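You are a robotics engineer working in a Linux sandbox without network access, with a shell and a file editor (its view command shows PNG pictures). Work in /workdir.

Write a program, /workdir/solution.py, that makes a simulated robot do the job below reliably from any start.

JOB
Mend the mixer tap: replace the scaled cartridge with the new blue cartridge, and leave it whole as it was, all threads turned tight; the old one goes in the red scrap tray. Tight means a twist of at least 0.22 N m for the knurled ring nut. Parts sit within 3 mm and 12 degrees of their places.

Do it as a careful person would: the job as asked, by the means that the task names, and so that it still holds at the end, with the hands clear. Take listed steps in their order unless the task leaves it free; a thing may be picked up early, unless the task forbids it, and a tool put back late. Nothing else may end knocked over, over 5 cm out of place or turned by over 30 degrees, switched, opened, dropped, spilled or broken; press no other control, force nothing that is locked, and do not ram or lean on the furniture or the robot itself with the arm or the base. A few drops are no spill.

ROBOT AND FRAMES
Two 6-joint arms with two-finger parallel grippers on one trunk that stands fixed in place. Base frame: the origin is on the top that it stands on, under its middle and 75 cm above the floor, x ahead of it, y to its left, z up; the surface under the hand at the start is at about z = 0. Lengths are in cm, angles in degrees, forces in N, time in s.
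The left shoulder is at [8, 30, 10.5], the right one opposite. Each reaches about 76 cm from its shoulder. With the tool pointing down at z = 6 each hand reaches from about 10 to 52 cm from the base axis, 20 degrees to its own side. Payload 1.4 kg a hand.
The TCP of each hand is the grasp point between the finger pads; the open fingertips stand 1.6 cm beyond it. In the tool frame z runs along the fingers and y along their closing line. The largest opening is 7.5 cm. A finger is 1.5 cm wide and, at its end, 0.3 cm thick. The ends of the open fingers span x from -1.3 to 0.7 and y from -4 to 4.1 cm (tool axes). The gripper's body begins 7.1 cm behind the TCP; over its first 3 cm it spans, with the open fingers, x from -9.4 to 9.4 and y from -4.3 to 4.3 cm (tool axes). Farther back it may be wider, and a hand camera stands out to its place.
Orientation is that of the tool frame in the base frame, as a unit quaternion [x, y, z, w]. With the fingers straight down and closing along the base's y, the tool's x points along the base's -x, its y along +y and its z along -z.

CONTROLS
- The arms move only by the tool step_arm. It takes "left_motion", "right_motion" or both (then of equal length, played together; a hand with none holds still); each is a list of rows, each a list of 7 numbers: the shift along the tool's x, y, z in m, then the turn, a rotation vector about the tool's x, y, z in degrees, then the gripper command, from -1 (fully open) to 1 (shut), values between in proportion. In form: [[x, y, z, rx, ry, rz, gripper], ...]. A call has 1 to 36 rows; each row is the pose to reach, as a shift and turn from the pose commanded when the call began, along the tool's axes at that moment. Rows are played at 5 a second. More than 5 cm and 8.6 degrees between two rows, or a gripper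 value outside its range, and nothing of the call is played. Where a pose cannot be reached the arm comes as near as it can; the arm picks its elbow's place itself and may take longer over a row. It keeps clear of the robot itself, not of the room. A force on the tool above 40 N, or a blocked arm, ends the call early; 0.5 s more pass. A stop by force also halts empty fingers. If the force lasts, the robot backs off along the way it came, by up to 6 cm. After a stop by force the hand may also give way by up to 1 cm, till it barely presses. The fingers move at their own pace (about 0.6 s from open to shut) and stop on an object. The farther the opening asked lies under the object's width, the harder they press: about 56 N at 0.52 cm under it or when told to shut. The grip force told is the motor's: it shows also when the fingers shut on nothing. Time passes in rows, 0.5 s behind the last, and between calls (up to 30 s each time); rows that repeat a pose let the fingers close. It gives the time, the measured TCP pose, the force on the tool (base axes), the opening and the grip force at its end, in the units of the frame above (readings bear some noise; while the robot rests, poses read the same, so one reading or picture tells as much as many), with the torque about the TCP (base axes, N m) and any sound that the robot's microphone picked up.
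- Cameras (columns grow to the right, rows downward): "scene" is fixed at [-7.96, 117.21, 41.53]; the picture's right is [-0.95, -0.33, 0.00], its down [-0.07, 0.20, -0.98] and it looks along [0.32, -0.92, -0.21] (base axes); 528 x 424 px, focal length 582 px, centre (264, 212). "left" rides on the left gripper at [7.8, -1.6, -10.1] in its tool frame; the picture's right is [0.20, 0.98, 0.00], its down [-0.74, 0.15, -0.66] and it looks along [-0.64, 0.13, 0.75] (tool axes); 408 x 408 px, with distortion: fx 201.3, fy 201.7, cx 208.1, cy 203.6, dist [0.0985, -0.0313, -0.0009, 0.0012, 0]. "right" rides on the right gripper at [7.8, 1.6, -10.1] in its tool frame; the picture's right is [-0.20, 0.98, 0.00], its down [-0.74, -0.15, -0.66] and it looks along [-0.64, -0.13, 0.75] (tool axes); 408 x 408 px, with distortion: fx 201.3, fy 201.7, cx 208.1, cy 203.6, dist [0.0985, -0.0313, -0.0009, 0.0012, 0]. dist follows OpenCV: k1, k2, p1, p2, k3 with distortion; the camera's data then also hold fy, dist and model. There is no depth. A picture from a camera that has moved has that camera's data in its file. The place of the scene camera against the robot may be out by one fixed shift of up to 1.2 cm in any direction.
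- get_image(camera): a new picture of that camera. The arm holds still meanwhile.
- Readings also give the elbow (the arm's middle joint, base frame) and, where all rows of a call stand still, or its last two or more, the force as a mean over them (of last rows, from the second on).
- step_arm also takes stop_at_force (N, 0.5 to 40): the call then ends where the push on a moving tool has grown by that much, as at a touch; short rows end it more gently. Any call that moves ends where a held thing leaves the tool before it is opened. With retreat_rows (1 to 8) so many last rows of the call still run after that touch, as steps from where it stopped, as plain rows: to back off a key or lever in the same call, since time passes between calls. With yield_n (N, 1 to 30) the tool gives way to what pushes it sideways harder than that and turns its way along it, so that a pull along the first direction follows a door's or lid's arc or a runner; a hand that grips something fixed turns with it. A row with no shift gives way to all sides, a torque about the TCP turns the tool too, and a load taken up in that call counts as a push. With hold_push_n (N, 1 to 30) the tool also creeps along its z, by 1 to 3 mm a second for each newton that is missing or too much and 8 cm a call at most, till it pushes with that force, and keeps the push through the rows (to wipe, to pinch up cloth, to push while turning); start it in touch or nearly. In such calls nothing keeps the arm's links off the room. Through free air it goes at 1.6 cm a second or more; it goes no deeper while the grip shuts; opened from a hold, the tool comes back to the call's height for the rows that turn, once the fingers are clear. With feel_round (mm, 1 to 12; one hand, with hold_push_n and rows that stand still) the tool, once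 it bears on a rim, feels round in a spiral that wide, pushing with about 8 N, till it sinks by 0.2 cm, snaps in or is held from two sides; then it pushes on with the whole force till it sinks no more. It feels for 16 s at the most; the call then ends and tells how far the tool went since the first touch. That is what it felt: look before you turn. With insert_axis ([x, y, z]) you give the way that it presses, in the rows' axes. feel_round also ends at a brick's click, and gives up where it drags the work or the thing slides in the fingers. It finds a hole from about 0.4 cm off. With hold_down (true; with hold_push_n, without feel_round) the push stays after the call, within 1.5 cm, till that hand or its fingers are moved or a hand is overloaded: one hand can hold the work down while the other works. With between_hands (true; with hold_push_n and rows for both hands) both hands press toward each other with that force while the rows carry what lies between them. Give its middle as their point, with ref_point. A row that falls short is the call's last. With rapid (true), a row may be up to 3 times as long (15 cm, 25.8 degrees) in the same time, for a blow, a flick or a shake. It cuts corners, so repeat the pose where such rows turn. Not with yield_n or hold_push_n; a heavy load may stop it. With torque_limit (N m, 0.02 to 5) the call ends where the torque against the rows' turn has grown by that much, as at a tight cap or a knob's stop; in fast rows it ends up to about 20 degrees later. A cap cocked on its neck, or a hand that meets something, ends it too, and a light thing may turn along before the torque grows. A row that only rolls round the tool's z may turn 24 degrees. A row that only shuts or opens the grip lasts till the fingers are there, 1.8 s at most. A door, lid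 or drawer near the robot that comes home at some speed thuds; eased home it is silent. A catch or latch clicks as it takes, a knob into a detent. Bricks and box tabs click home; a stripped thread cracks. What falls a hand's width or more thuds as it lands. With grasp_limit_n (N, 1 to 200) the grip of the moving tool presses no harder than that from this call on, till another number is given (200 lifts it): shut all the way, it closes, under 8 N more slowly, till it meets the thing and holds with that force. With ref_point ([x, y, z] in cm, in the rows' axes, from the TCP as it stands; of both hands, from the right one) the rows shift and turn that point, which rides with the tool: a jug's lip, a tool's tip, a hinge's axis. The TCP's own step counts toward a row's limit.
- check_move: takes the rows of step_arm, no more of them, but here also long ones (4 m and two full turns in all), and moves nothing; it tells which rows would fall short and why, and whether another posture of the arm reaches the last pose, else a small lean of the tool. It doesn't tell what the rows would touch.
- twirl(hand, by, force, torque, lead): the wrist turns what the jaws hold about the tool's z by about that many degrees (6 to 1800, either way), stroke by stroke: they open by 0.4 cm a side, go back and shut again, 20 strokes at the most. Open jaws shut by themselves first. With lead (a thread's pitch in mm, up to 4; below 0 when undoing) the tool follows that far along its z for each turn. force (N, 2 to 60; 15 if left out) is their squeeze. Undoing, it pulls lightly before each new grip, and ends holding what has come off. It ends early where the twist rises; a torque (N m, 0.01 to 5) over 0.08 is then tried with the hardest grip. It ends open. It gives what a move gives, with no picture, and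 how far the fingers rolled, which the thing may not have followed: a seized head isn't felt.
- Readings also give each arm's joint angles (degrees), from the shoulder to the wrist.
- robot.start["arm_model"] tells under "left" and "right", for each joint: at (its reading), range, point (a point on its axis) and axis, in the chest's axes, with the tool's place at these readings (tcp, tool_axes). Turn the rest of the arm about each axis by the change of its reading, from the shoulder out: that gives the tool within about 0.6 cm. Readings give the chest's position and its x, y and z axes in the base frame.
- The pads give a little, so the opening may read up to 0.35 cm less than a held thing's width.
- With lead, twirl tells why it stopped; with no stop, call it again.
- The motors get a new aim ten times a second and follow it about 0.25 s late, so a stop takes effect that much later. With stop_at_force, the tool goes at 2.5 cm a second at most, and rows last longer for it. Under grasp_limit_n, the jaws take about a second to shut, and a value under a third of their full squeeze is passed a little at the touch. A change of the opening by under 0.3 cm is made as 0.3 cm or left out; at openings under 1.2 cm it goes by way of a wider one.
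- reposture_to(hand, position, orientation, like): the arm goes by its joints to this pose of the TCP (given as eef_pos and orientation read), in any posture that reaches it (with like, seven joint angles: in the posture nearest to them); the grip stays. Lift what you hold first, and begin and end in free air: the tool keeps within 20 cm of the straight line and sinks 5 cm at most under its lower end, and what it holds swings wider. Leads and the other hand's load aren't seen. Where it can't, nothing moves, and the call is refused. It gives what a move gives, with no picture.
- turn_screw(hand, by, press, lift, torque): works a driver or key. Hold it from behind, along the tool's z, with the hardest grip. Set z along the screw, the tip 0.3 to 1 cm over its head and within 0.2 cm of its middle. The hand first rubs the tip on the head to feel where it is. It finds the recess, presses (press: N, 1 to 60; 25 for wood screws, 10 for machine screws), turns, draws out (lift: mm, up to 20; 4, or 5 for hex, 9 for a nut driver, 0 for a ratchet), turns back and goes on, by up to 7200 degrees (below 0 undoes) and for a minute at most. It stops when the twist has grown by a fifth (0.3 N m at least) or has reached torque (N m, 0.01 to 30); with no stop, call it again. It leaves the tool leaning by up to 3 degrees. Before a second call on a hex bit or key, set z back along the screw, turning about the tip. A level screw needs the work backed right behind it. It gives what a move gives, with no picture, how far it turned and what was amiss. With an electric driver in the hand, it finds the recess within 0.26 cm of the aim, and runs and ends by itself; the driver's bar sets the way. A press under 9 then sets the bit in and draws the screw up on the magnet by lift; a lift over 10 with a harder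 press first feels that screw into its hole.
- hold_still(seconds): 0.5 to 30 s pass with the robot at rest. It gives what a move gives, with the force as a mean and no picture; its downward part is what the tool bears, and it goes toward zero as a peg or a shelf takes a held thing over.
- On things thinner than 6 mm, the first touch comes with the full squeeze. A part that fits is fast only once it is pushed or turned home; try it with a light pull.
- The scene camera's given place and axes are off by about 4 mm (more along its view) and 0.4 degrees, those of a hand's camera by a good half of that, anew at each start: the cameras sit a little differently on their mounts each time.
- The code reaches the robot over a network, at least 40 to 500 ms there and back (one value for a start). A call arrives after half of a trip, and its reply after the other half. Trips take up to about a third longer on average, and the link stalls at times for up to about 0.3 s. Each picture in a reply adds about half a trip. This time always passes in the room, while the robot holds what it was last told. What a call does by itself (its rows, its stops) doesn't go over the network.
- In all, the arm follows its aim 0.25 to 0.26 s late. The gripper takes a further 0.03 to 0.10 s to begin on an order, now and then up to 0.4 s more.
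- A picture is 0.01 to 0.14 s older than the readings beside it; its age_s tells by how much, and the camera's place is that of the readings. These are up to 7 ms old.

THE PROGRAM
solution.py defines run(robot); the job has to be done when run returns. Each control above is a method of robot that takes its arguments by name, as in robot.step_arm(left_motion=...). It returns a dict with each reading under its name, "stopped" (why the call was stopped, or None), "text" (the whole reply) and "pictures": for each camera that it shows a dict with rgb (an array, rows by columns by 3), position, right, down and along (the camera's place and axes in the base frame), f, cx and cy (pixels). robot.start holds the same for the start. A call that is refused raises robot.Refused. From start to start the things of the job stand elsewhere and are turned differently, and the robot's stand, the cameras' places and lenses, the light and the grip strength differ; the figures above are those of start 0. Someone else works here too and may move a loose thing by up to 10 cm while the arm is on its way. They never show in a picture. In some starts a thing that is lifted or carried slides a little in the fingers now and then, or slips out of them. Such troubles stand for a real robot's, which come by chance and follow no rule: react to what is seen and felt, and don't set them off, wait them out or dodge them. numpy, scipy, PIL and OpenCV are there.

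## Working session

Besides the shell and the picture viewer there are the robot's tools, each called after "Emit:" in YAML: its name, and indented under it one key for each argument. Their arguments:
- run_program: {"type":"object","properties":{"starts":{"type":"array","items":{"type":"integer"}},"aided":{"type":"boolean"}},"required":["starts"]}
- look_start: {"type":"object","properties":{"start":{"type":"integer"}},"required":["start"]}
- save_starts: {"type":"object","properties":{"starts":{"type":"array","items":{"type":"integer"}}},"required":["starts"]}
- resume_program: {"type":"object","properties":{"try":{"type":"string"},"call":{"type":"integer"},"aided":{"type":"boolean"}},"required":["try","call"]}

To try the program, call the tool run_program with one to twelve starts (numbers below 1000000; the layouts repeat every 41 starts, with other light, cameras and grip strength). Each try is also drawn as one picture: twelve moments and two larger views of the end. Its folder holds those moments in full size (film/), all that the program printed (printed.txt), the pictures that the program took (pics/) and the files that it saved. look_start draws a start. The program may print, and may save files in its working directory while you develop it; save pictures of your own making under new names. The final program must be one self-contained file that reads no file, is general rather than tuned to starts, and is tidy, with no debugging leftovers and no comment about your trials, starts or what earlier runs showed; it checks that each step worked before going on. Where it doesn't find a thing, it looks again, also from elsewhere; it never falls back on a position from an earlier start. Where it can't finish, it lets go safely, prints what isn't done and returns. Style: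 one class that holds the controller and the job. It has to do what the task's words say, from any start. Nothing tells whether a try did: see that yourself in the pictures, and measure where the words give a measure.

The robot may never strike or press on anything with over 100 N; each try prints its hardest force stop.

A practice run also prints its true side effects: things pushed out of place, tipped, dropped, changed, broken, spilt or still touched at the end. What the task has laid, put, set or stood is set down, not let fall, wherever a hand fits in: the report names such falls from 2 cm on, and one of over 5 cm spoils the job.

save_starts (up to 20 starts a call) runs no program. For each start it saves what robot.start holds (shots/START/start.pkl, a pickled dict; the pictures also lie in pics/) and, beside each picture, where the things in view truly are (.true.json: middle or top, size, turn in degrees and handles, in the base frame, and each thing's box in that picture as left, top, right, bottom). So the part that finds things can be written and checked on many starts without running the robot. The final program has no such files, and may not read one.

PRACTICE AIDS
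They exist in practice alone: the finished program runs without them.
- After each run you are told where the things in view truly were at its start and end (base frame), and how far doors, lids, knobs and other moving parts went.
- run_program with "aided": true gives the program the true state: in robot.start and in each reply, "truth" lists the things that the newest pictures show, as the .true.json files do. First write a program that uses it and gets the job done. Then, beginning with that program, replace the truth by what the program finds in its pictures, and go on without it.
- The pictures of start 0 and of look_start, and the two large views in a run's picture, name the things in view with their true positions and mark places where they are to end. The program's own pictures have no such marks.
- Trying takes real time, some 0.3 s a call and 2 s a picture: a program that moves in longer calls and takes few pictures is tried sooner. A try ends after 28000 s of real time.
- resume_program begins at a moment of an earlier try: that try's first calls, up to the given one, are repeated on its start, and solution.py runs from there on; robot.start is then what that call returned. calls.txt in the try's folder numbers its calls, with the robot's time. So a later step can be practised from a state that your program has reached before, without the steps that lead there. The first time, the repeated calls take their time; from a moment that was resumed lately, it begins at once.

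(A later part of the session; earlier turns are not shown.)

View /tmp/a.png

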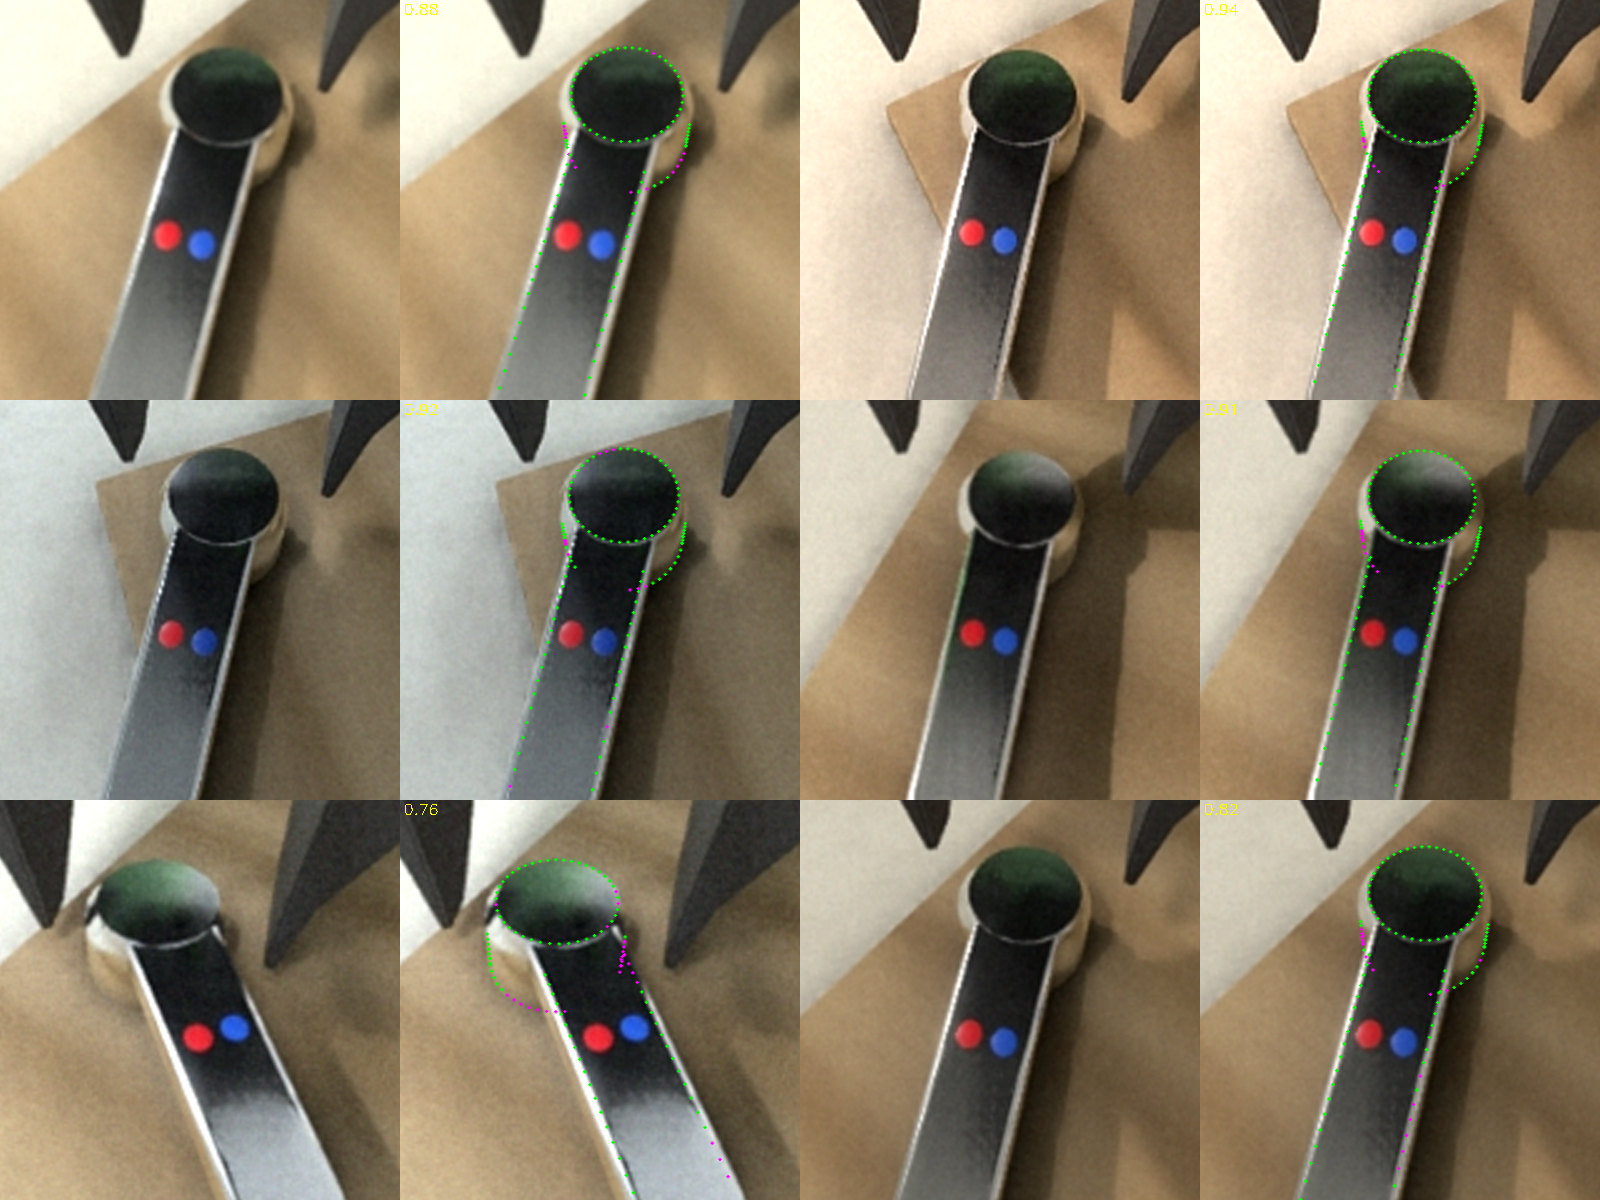

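```bash
cd /workdir && wc -l src/*.py dev/*.py && cat src/geo.py
```

```text
   392 src/geo.py
  1091 src/job.py
    45 dev/ba1.py
    39 dev/ba2.py
    70 dev/ba3.py
    31 dev/ba4.py
    68 dev/ba5.py
    27 dev/bias.py
    32 dev/bias2.py
    22 dev/build.py
    29 dev/cal.py
    36 dev/dims.py
    32 dev/e1.py
     9 dev/e2.py
    15 dev/e3.py
    31 dev/e4.py
     5 dev/ed.py
    21 dev/env.py
    42 dev/ex0.py
    42 dev/fing.py
   149 dev/geo_old.py
   363 dev/geo_v2.py
   378 dev/geo_v3.py
   761 dev/job_v1.py
   862 dev/job_v2.py
   869 dev/job_v3.py
    41 dev/kin.py
    21 dev/lg.py
    30 dev/lib0.py
    81 dev/lib1.py
    22 dev/mont.py
    33 dev/ov.py
    65 dev/rec.py
    16 dev/shapes0.py
     9 dev/sv.py
    14 dev/sv2.py
    40 dev/t1.py
    19 dev/t2.py
    13 dev/t3.py
    14 dev/t4.py
    20 dev/tab.py
    18 dev/tints.py
    11 dev/tri.py
    68 dev/vis.py
    12 dev/wall.py
    72 dev/wrap.py
    18 dev/x1.py
    37 dev/x2.py
    20 dev/x3.py
    18 dev/zoom.py
  6173 total
"""Replaces the cartridge of a mixer tap.

Lengths are in cm and angles in degrees. Poses are 4 x 4 frames. A part's frame has its origin in the
middle of its underside and z up along its axis; the spout, the lever's handle and the key lie toward -y.
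"""
from types import SimpleNamespace

import cv2
import numpy as np
from scipy.optimize import least_squares
from scipy.spatial.transform import Rotation


def square(half, height):
    corners = [(-half, -half, height), (half, -half, height), (half, half, height), (-half, half, height)]
    return list(zip(corners, corners[1:] + corners[:1]))


# Edges that show in a picture: rings (radius, height, rounding), walls (radius, low, high), lines and slabs.
# Solids that hide what lies behind them: tubes (inner, outer, low, high) and boxes (x, y and z ranges).
CARTRIDGE = dict(
    rings=[(1.22, 0.05, 0), (1.23, 3.07, 0), (0.83, 5.38, 0.15)],
    walls=[(1.24, 0.4, 3.1), (0.83, 3.1, 5.3)],
    lines=square(0.42, 6.82) + square(0.42, 5.4) + [(a, (*a[:2], 6.82)) for a, _ in square(0.42, 5.4)],
    tubes=[(0, 1.23, 0, 3.07), (0, 0.81, 0, 5.38)],
    boxes=[(-0.42, 0.42, -0.42, 0.42, 5, 6.82)])
KEY = [((-0.25, -1.6, 2.4), (0.25, -1.6, 2.4)), ((-0.25, -1.25, 2.95), (0.25, -1.25, 2.95))] + [
    edge for x in (-0.25, 0.25) for edge in (((x, -1.6, 2.4), (x, -1.6, 2.95)), ((x, -1.25, 2.95), (x, -1.6, 2.95)))]
SHAPES = {
    'tap': dict(
        slabs=[(-8.5, 8.5, -10, 7, 0.15, 1.1)],
        rings=[(2.71, 1.63, 0), (2.25, 8.55, 0), (1.59, 9.7, 0), (1.26, 9.72, 0), (1.65, 8.55, 0)],
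        walls=[(1.65, 8.5, 9.7)],
        tubes=[(0, 2.2, 0, 8.5), (1.3, 1.6, 8.4, 9.7)], boxes=[(-1.2, 1.2, -10.7, -2.3, 3, 7.2)]),
    'old cartridge': CARTRIDGE,
    'new cartridge': dict(CARTRIDGE, lines=CARTRIDGE['lines'] + KEY,
                          boxes=CARTRIDGE['boxes'] + [(-0.24, 0.24, -1.6, 0, 2.4, 2.95)]),
    'nut': dict(
        rings=[(2.0, 0.1, 0), (1.99, 1.29, 0), (0.95, 1.38, 0)], walls=[(2.0, 0, 1.35)],
        tubes=[(1.65, 1.97, 0, 1.3), (0.97, 1.97, 1.0, 1.33)]),
    'dome': dict(
        rings=[(2.31, 0.0, 0), (2.32, 2.21, 0.58), (0.96, 2.3, 0)], walls=[(2.32, 0, 1.6)],
        tubes=[(2.05, 2.29, 0, 1.6), (0.97, 2.1, 1.5, 2.0), (0.97, 1.7, 1.9, 2.18)]),
    'collar': dict(
        rings=[(1.32, 0.06, 0), (1.32, 0.9, 0), (0.9, 0.87, 0), (0.9, 0.1, 0)], walls=[(1.32, 0, 0.9)],
        tubes=[(0.93, 1.3, 0, 0.87)]),
    'lever': dict(
        rings=[(1.9, 0.1, 0), (1.6, 2.38, 0)], walls=[(1.9, 0, 1.6)],
        lines=[((x, -1.9, 2.1), (x, -7.1, 2.1)) for x in (-1.0, 1.0)] + [((-0.7, -7.5, 2.1), (0.7, -7.5, 2.1))],
        tubes=[(0, 1.88, 0, 1.6), (0, 1.59, 0, 2.38)], boxes=[(-1, 1, -7.5, 0, 1.7, 2.08)]),
    'plate': dict(slabs=[(-8.5, 8.5, -8.5, 8.5, 0.15, 1.1)]),
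    'board': dict(slabs=[(-11, 11, -12, 12, 0.1, 1.1)]),
    'tray': dict(lines=square(7.5, 2.2)),
    'fingers': dict(lines=[
        ((x0, side * (3.75 + y0), z0), (x1, side * (3.75 + y1), z1)) for side in (-1, 1)
        for x0, y0, z0, x1, y1, z1 in ((0.47, 0.03, 1.56, -0.77, -0.03, 1.34), (-0.77, -0.03, 1.34, -5.36, 0.26, -3.6),
                                       (0.56, 0.32, 1.26, 0.54, 0.77, -1.2), (0.54, 0.77, -1.2, 0.53, 1.79, -3.59))]),
}
# The dome's wall mirrors what it stands on: its lower edge fades, and the rim of its shoulder shows instead.
SHAPES['standing dome'] = dict(SHAPES['dome'], rings=[(2.3, 1.8, 0), (2.3, 2.21, 0.58), (0.93, 2.3, 0)], walls=[])
SHAPES['inverted dome'] = dict(rings=[(2.3, 0, 0), (2.1, 0, 0), (0.96, 2.2, 0)], tubes=[(2.13, 2.28, 0, 1.6)])
SHAPES['inverted nut'] = dict(SHAPES['nut'], rings=SHAPES['nut']['rings'] + [(1.68, 0, 0), (0.95, 1.1, 0)])
SHAPES['inverted lever'] = dict(SHAPES['lever'], rings=[(1.9, 0, 0)], lines=square(0.45, 0) + [
    ((*a[:2], 1.65), (*b[:2], 1.65)) for a, b in SHAPES['lever']['lines']])
SHAPES['lying new cartridge'] = CARTRIDGE

# Flat things by their size and by their tint: ranges of log(red / blue) and log(red / green).
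SLABS = {'plate': ((17, 17), (-0.7, -0.18), (-0.45, -0.12)),
         'board': ((22, 24), (0.28, 0.75), (0.06, 0.35)),
         'tray': ((15, 15), (0.6, 3.0), (0.55, 3.0))}

DOWN = np.diag([-1.0, 1.0, -1.0])
UP = np.array([0.0, 0.0, 1.0])


def turn(vector):
    """Rotation matrix of a rotation vector."""
    return cv2.Rodrigues(np.radians(np.asarray(vector, float)))[0]


def frame(place=(0, 0, 0), axes=np.eye(3)):
    result = np.eye(4)
    result[:3, :3], result[:3, 3] = axes, place
    return result


def upright(place, yaw=0.0):
    return frame(place, turn(UP * yaw))


def raised(pose, height, yaw=0.0):
    """The pose moved along and turned about its own z."""
    return pose @ upright(UP * height, yaw)


def nudge(step):
    """Frame of a shift and a rotation vector."""
    return frame(step[:3], turn(step[3:]))


def step_of(move):
    return np.r_[move[:3, 3], Rotation.from_matrix(move[:3, :3]).as_rotvec(degrees=True)]


def inv(pose):
    return frame(-pose[:3, :3].T @ pose[:3, 3], pose[:3, :3].T)


def carry(pose, points):
    return np.asarray(points, float) @ pose[:3, :3].T + pose[:3, 3]


def yaw_of(pose):
    return np.degrees(np.arctan2(pose[1, 0] - pose[0, 1], pose[0, 0] + pose[1, 1]))


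def tilt_of(pose):
    return np.degrees(np.arccos(np.clip(pose[2, 2], -1, 1)))


def bearing_of(vector):
    return np.degrees(np.arctan2(vector[1], vector[0]))


def wrap(angle):
    return (angle + 180.0) % 360.0 - 180.0


def norm(vector):
    return float(np.linalg.norm(vector))


def forward(model, joints):
    """The tool's pose at these joint angles, and its Jacobian."""
    axes, shift, lines = np.eye(3), np.zeros(3), []
    for axis, point, angle in zip(model.axis, model.point, joints - model.at):
        at = axes @ point + shift
        lines.append((axes @ axis, at))
        axes = axes @ turn(axis * angle)
        shift = at - axes @ point
    pose = frame(shift, axes) @ model.tool
    spins, points = np.moveaxis(np.array(lines), 1, 0)
    return pose, np.vstack([np.cross(spins, pose[:3, 3] - points).T, spins.T])


def solve(model, pose):
    """Joint angles that give this pose of the tool, or None."""
    joints = model.at.copy()
    bearing = bearing_of(pose[:3, 3] - model.point[0])
    joints[0] += bearing * model.axis[0, 2]
    joints[5] += wrap(yaw_of(pose[:3, :3] @ DOWN) - bearing) * model.axis[5, 2]
    for _ in range(25):
        now, jacobian = forward(model, joints)
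        error = np.r_[pose[:3, 3] - now[:3, 3], cv2.Rodrigues(pose[:3, :3] @ now[:3, :3].T)[0].ravel()]
        if np.abs(error).max() < 3e-4:
            return joints
        change = np.degrees(np.linalg.solve(jacobian.T @ jacobian + 1e-6 * np.eye(6), jacobian.T @ error))
        joints += change * min(1.0, 25 / np.abs(change).max())
    return None


def project(pic, points):
    """Pixels of points that are given in the base frame."""
    local = carry(inv(pic.pose), points)
    depth = np.maximum(local[..., 2], 0.5)
    x, y = local[..., 0] / depth, local[..., 1] / depth
    spread = np.minimum(x * x + y * y, 2.2)
    k1, k2, p1, p2, k3 = pic.dist
    gain = 1 + spread * (k1 + spread * (k2 + spread * k3))
    return np.stack([x * gain + 2 * p1 * x * y + p2 * (spread + 2 * x * x),
                     y * gain + 2 * p2 * x * y + p1 * (spread + 2 * y * y)], -1) * pic.focal + pic.centre


def sample(image, pixels):
    grid = np.float32(pixels if pixels.ndim == 3 else pixels[:, None])
    values = cv2.remap(image, grid, None, cv2.INTER_LINEAR, borderMode=cv2.BORDER_REPLICATE)
    return values if pixels.ndim == 3 else values[:, 0]


def tint(pic, points):
    """Log of red over blue and of red over green at these points; the gripper's body gives the grey."""
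    grey = pic.rgb[-63:-8, 130:290].mean((0, 1))
    colour = np.log((sample(cv2.GaussianBlur(pic.rgb, (0, 0), 1.0), project(pic, points)) + 2) / (grey + 2))
    return colour[..., 0] - colour[..., 2], colour[..., 0] - colour[..., 1]


def outline(shape, eye):
    """Points on a shape's edges as they are seen from eye, and the tangents there."""
    found = []
    bearing, distance = np.arctan2(eye[1], eye[0]), np.hypot(eye[0], eye[1])
    for radius, height, rounding in shape.get('rings', ()):
        theta = np.linspace(0, 2 * np.pi, int(16 + 18 * radius), endpoint=False)
        radial = np.c_[np.cos(theta), np.sin(theta), 0 * theta]
        points, keep = radial * (radius - rounding) + UP * (height - rounding), theta >= 0
        if rounding:
            across, above = ((eye - points) * radial).sum(1), eye[2] - points[:, 2]
            slope = np.arctan2(above, across) - np.arccos(np.minimum(rounding / np.hypot(above, across), 1))
            points = points + rounding * (radial * np.cos(slope)[:, None] + UP * np.sin(slope)[:, None])
            keep = slope > 0
        found.append((points[keep], np.cross(UP, radial)[keep]))
    for radius, low, high in shape.get('walls', ()):
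        heights = np.arange(low + 0.15, high - 0.1, 0.2)[:, None]
        for side in (-1, 1) if distance > radius else ():
            theta = bearing + side * np.arccos(radius / distance)
            found.append((radius * np.array([np.cos(theta), np.sin(theta), 0]) + UP * heights, UP + 0 * heights))
    lines = list(shape.get('lines', ()))
    for x0, x1, y0, y1, low, high in shape.get('slabs', ()):
        corners = np.array([[x0, y0], [x1, y0], [x1, y1], [x0, y1]])
        for a, b in zip(corners, np.roll(corners, -1, 0)):
            height = low if (eye[:2] - a) @ [b[1] - a[1], a[0] - b[0]] > 0 else high
            lines.append(((*a, height), (*b, height)))
    for a, b in np.array(lines, float):
        length = norm(b - a)
        share = np.linspace(0, 1, int(min(length / 0.2, 8 + 2 * length)) + 3)[1:-1, None]
        found.append((a + share * (b - a), (b - a) / length + 0 * share))
    return [np.concatenate(column) for column in zip(*found)]


def inside(shape, points, margin):
    """Which points lie in the shape's solids, grown by margin."""
    x, y, z = np.moveaxis(points, -1, 0)
    radius, hit = np.hypot(x, y), np.zeros(x.shape, bool)
    for inner, outer, low, high in shape.get('tubes', ()):
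        hit |= ((radius > inner - margin) | (inner == 0)) & (radius < outer + margin) & (z > low - margin) & (z < high + margin)
    for x0, x1, y0, y1, low, high in shape.get('boxes', ()):
        hit |= (x > x0 - margin) & (x < x1 + margin) & (y > y0 - margin) & (y < y1 + margin) & (z > low - margin) & (z < high + margin)
    return hit


def in_gripper(points, opening, margin):
    """Which points, given in the tool's frame, lie in a finger or in the gripper's body, grown by margin."""
    x, y, z = np.moveaxis(points, -1, 0)
    back, out = 1.56 - z, np.abs(y) - opening / 2
    finger = ((back > -margin) & (out > -margin) & (out < 0.3 + margin + 0.2 * back + 0.25 * np.maximum(back - 2.7, 0))
              & (x < 0.55 + margin) & (x > -0.6 - margin - 0.95 * np.minimum(back, 6)))
    return finger & (back < 9) | (z < -5.5) & (x < 1.2) & (x > -9.4) & (np.abs(y) < 8)


def visible(pic, points, own=(), others=()):
    """Which points are in the picture and hidden neither by the gripper nor by a (name, pose) pair."""
    toward = pic.pose[:3, 3] - points
    distance = np.linalg.norm(toward, axis=1)[:, None]
    toward = toward / distance
    pixels = project(pic, points)
    clear = (pixels > 4).all(1) & (pixels < np.array(pic.rgb.shape[1::-1]) - 5).all(1)
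    near = pic.pose[:3, 3] - np.minimum(np.arange(6, 17, 0.25), distance)[..., None] * toward[:, None]
    clear &= ~in_gripper(carry(inv(pic.tool), near), pic.opening, 0.12).any(1)
    if own or others:
        rays = points[:, None] + np.r_[np.arange(0.1, 3, 0.1), np.arange(3, 22, 0.35)][:, None] * toward[:, None]
        for group, margin in ((own, -0.03), (others, 0.15)):
            for name, pose in group:
                clear &= ~inside(SHAPES[name], carry(inv(pose), rays), margin).any(1)
    return clear


def seen_edges(pic, stack, pose, others=()):
    """Visible edge points and their tangents, in the pose's frame, of shapes stacked as {name: height}."""
    own = [(name, raised(pose, height)) for name, height in stack.items()]
    found = []
    for (name, at), height in zip(own, stack.values()):
        points, tangents = outline(SHAPES[name], carry(inv(at), pic.pose[:3, 3]))
        keep = visible(pic, carry(at, points), own, others) | (name == 'fingers')
        found.append((points[keep] + UP * height, tangents[keep]))
    return [np.concatenate(column) for column in zip(*found)]


def pixels_and_normals(pic, pose, points, tangents):
    pixels = project(pic, carry(pose, points))
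    along = project(pic, carry(pose, points + 0.01 * tangents)) - pixels
    return pixels, along @ [[0, 1], [-1, 0]] / (np.linalg.norm(along, axis=1)[:, None] + 1e-9)


def nearest_edges(pic, pixels, normals, reach):
    """How far along each normal the likeliest edge lies, and how clear it is, from 0 to 1."""
    offsets = np.arange(-2 * np.ceil(reach) - 4, 2 * np.ceil(reach) + 5) / 2
    across, along = pixels[:, None] + offsets[:, None] * normals[:, None], (normals @ [[0, 1], [-1, 0]])[:, None]
    colour = sum(sample(pic.rgb, across + k * along) for k in (-1.2, 0, 1.2)) / 3
    slope = np.linalg.norm(colour[:, 3:] - colour[:, :-3], axis=2)
    before, peak, after = slope[:, :-2], slope[:, 1:-1], slope[:, 2:]
    offsets = (offsets[4:-1] + offsets[1:-4]) / 2
    strength = peak / (3 * np.sqrt((colour[:, 4:-1] + colour[:, 1:-4]).mean(2) / 2 + 8))
    clarity = np.where((peak >= before) & (peak > after), strength ** 2 / (strength ** 2 + 0.25), 0)
    best = np.arange(len(pixels)), (clarity * np.sqrt(strength) * np.exp(-0.5 * (offsets / (0.6 * reach)) ** 2)).argmax(1)
    refined = offsets + np.clip(0.25 * (before - after) / np.minimum(before - 2 * peak + after, -1e-4), -0.5, 0.5)
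    return refined[best], clarity[best]


def edge_maps(rgb):
    """How clear an edge each pixel has across each of eight directions."""
    tone = cv2.GaussianBlur(np.sqrt(rgb + 8), (0, 0), 0.8)
    dx, dy = cv2.Sobel(tone, -1, 1, 0) / 8, cv2.Sobel(tone, -1, 0, 1) / 8
    xx, xy, yy = (dx * dx).sum(2), (dx * dy).sum(2), (dy * dy).sum(2)
    maps = []
    for theta in np.arange(8) * np.pi / 8:
        power = np.float32(xx * np.cos(theta) ** 2 + xy * np.sin(2 * theta) + yy * np.sin(theta) ** 2)
        clarity = power ** 2 / (xx + yy + 0.12) ** 2
        maps.append(clarity - 0.7 * cv2.blur(clarity, (9, 9)))
    return np.array(maps)


def best_shift(pic, pixels, normals, reach):
    """The shift of an outline, up to reach pixels, that lays it best on the picture's edges, and its score."""
    steps = np.arange(-reach, reach + 1)
    kinds = np.round(np.arctan2(normals[:, 1], normals[:, 0]) * 8 / np.pi).astype(int) % 8
    columns, rows = (np.clip(np.round(pixels[:, k, None]).astype(int) + steps, 0, pic.rgb.shape[1 - k] - 1) for k in (0, 1))
    scores = pic.edges[kinds[:, None, None], rows[:, :, None], columns[:, None, :]].mean(0)
    scores *= 1 - 0.1 * (steps[:, None] ** 2 + steps ** 2) / (reach + 1) ** 2
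    row, column = np.unravel_index(scores.argmax(), scores.shape)
    return np.array([steps[column], steps[row]]), float(scores.max())


def match(pic, stack, guess, spread, centre=np.eye(4), others=(), search=0, reaches=(3, 2, 1.5, 1.5)):
    """Fits the pose of a stack of shapes to a picture, starting from a guess with the given spread.

    The spread holds for shifts along and turns about the axes of centre, a frame within the stack.
    Gives the pose, the share of its edges that the picture bears out, by how many edge points the picture
    speaks for it rather than against it, and the fit's information matrix.
    """
    prior = np.diag(np.asarray(spread, float) ** -2)
    state, pose = np.zeros(6), guess
    for stage, reach in enumerate((1.5,) * bool(search) + tuple(reaches)):
        points, tangents = seen_edges(pic, stack, pose, others)
        if len(points) < 12:
            return SimpleNamespace(pose=guess, support=0.0, score=0.0,
                                   count=0,  #DBG
                                   information=prior)
        pixels, normals = pixels_and_normals(pic, pose, points, tangents)
        if search and not stage:
            gaps, clarity = normals @ best_shift(pic, pixels, normals, search)[0], np.ones(len(points))
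        else:
            gaps, clarity = nearest_edges(pic, pixels, normals, reach)
        moved = [project(pic, carry(pose @ centre @ nudge(step) @ inv(centre), points)) for step in 0.01 * np.eye(6)]
        slopes = np.array([((there - pixels) * normals).sum(1) for there in moved]).T / 0.01
        noise, change = max(0.3, reach / 5), np.zeros(6)
        for softness in (8, 4, 2, 1.5, 1.5, 1.5):
            weights = clarity / (1 + ((gaps - slopes @ change) / (noise * softness)) ** 2) ** 2 / (6 * noise ** 2)
            if search and not stage:
                weights = clarity
            information = slopes.T * weights @ slopes + prior
            change = np.linalg.solve(information, slopes.T * weights @ gaps - prior @ state)
        state += change
        pose = guess @ centre @ nudge(state) @ inv(centre)
    gaps = gaps - slopes @ change
    return SimpleNamespace(pose=pose, support=float(np.mean((np.abs(gaps) < 0.75) & (clarity > 0.3))),
                           count=len(points),  #DBG
                           score=float(np.sum(clarity * np.exp(-0.5 * gaps ** 2) - 0.4)), information=information)


def find_slab(pic, name, others=()):
    """Looks for a flat thing by its tint and size. Gives its middle as a pose, and a score up to 1."""
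    size, warm_range, red_range = SLABS[name]
    cell = 0.75
    grid = np.stack(np.meshgrid(np.arange(0, 60, cell), np.arange(-55, 72, cell), [1.1], indexing='ij'), -1)[:, :, 0]
    warm, red = tint(pic, grid)
    like = (warm > warm_range[0]) & (warm < warm_range[1]) & (red > red_range[0]) & (red < red_range[1])
    known = visible(pic, grid.reshape(-1, 3), others=others).reshape(like.shape)
    votes = np.float32(np.where(like, 1, -1) * known)
    offsets = np.stack(np.meshgrid(*[np.arange(-26, 27) * cell] * 2, indexing='ij'), -1)
    best = (-1.0, None)
    for yaw in range(-180, 0, 3):
        beyond = (np.abs(offsets @ turn(UP * yaw)[:2, :2]) - np.array(size) / 2).max(-1)
        inner, band = beyond < 0, (beyond >= 0) & (beyond < 2)
        scores = cv2.filter2D(votes, -1, np.float32(inner / inner.sum() - band / band.sum()), borderType=cv2.BORDER_CONSTANT) / 2
        if scores.max() > best[0]:
            best = float(scores.max()), upright(grid.reshape(-1, 3)[scores.argmax()] * [1, 1, 0], yaw)
    return best[1], best[0]


def odd_spots(pic, height, others):
    """Places at this height where the picture differs from its wider surroundings, the clearest first."""
    tone = np.uint8(np.sqrt(cv2.GaussianBlur(pic.rgb, (0, 0), 1.0) + 8) * 15)
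    oddness = cv2.GaussianBlur(np.linalg.norm(np.float32(tone) - cv2.medianBlur(tone, 45), axis=2), (0, 0), 3.0)
    grid = np.stack(np.meshgrid(np.arange(-6.0, 48), np.arange(-44.0, 76), [height]), -1).reshape(-1, 3)
    grid = grid[np.linalg.norm(grid - pic.pose[:3, 3], axis=1) < 46]
    grid = grid[visible(pic, grid, others=others)]
    values, spots = sample(oddness, project(pic, grid)) if len(grid) else np.zeros(0), []
    for index in np.argsort(-values)[:(values > 20).sum()]:
        if all(norm(grid[index] - spot) > 3.2 for spot in spots):
            spots.append(grid[index])
    return spots


def key_turn(pic, pose):
    """By how much the new cartridge is turned from this pose, going by its pale key. None if the key does not show."""
    key = np.array([(x, y, z) for x in (-0.16, 0, 0.16) for y, z in ((-1.6, 2.55), (-1.6, 2.8), (-1.45, 2.95))])
    yaws = np.arange(-180, 180, 2)
    points = np.concatenate([carry(raised(pose, 0, yaw), key) for yaw in yaws])
    shown = visible(pic, points, [('old cartridge', pose)]).reshape(len(yaws), -1)
    paleness = np.log(sample(pic.rgb, project(pic, points)).min(1) + 8).reshape(shown.shape)
    contrast = paleness - np.maximum(np.roll(paleness, 12, 0), np.roll(paleness, -12, 0))
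    scores = (contrast * shown).mean(1)
    return yaws[scores.argmax()] if scores.max() > 0.28 else None
```

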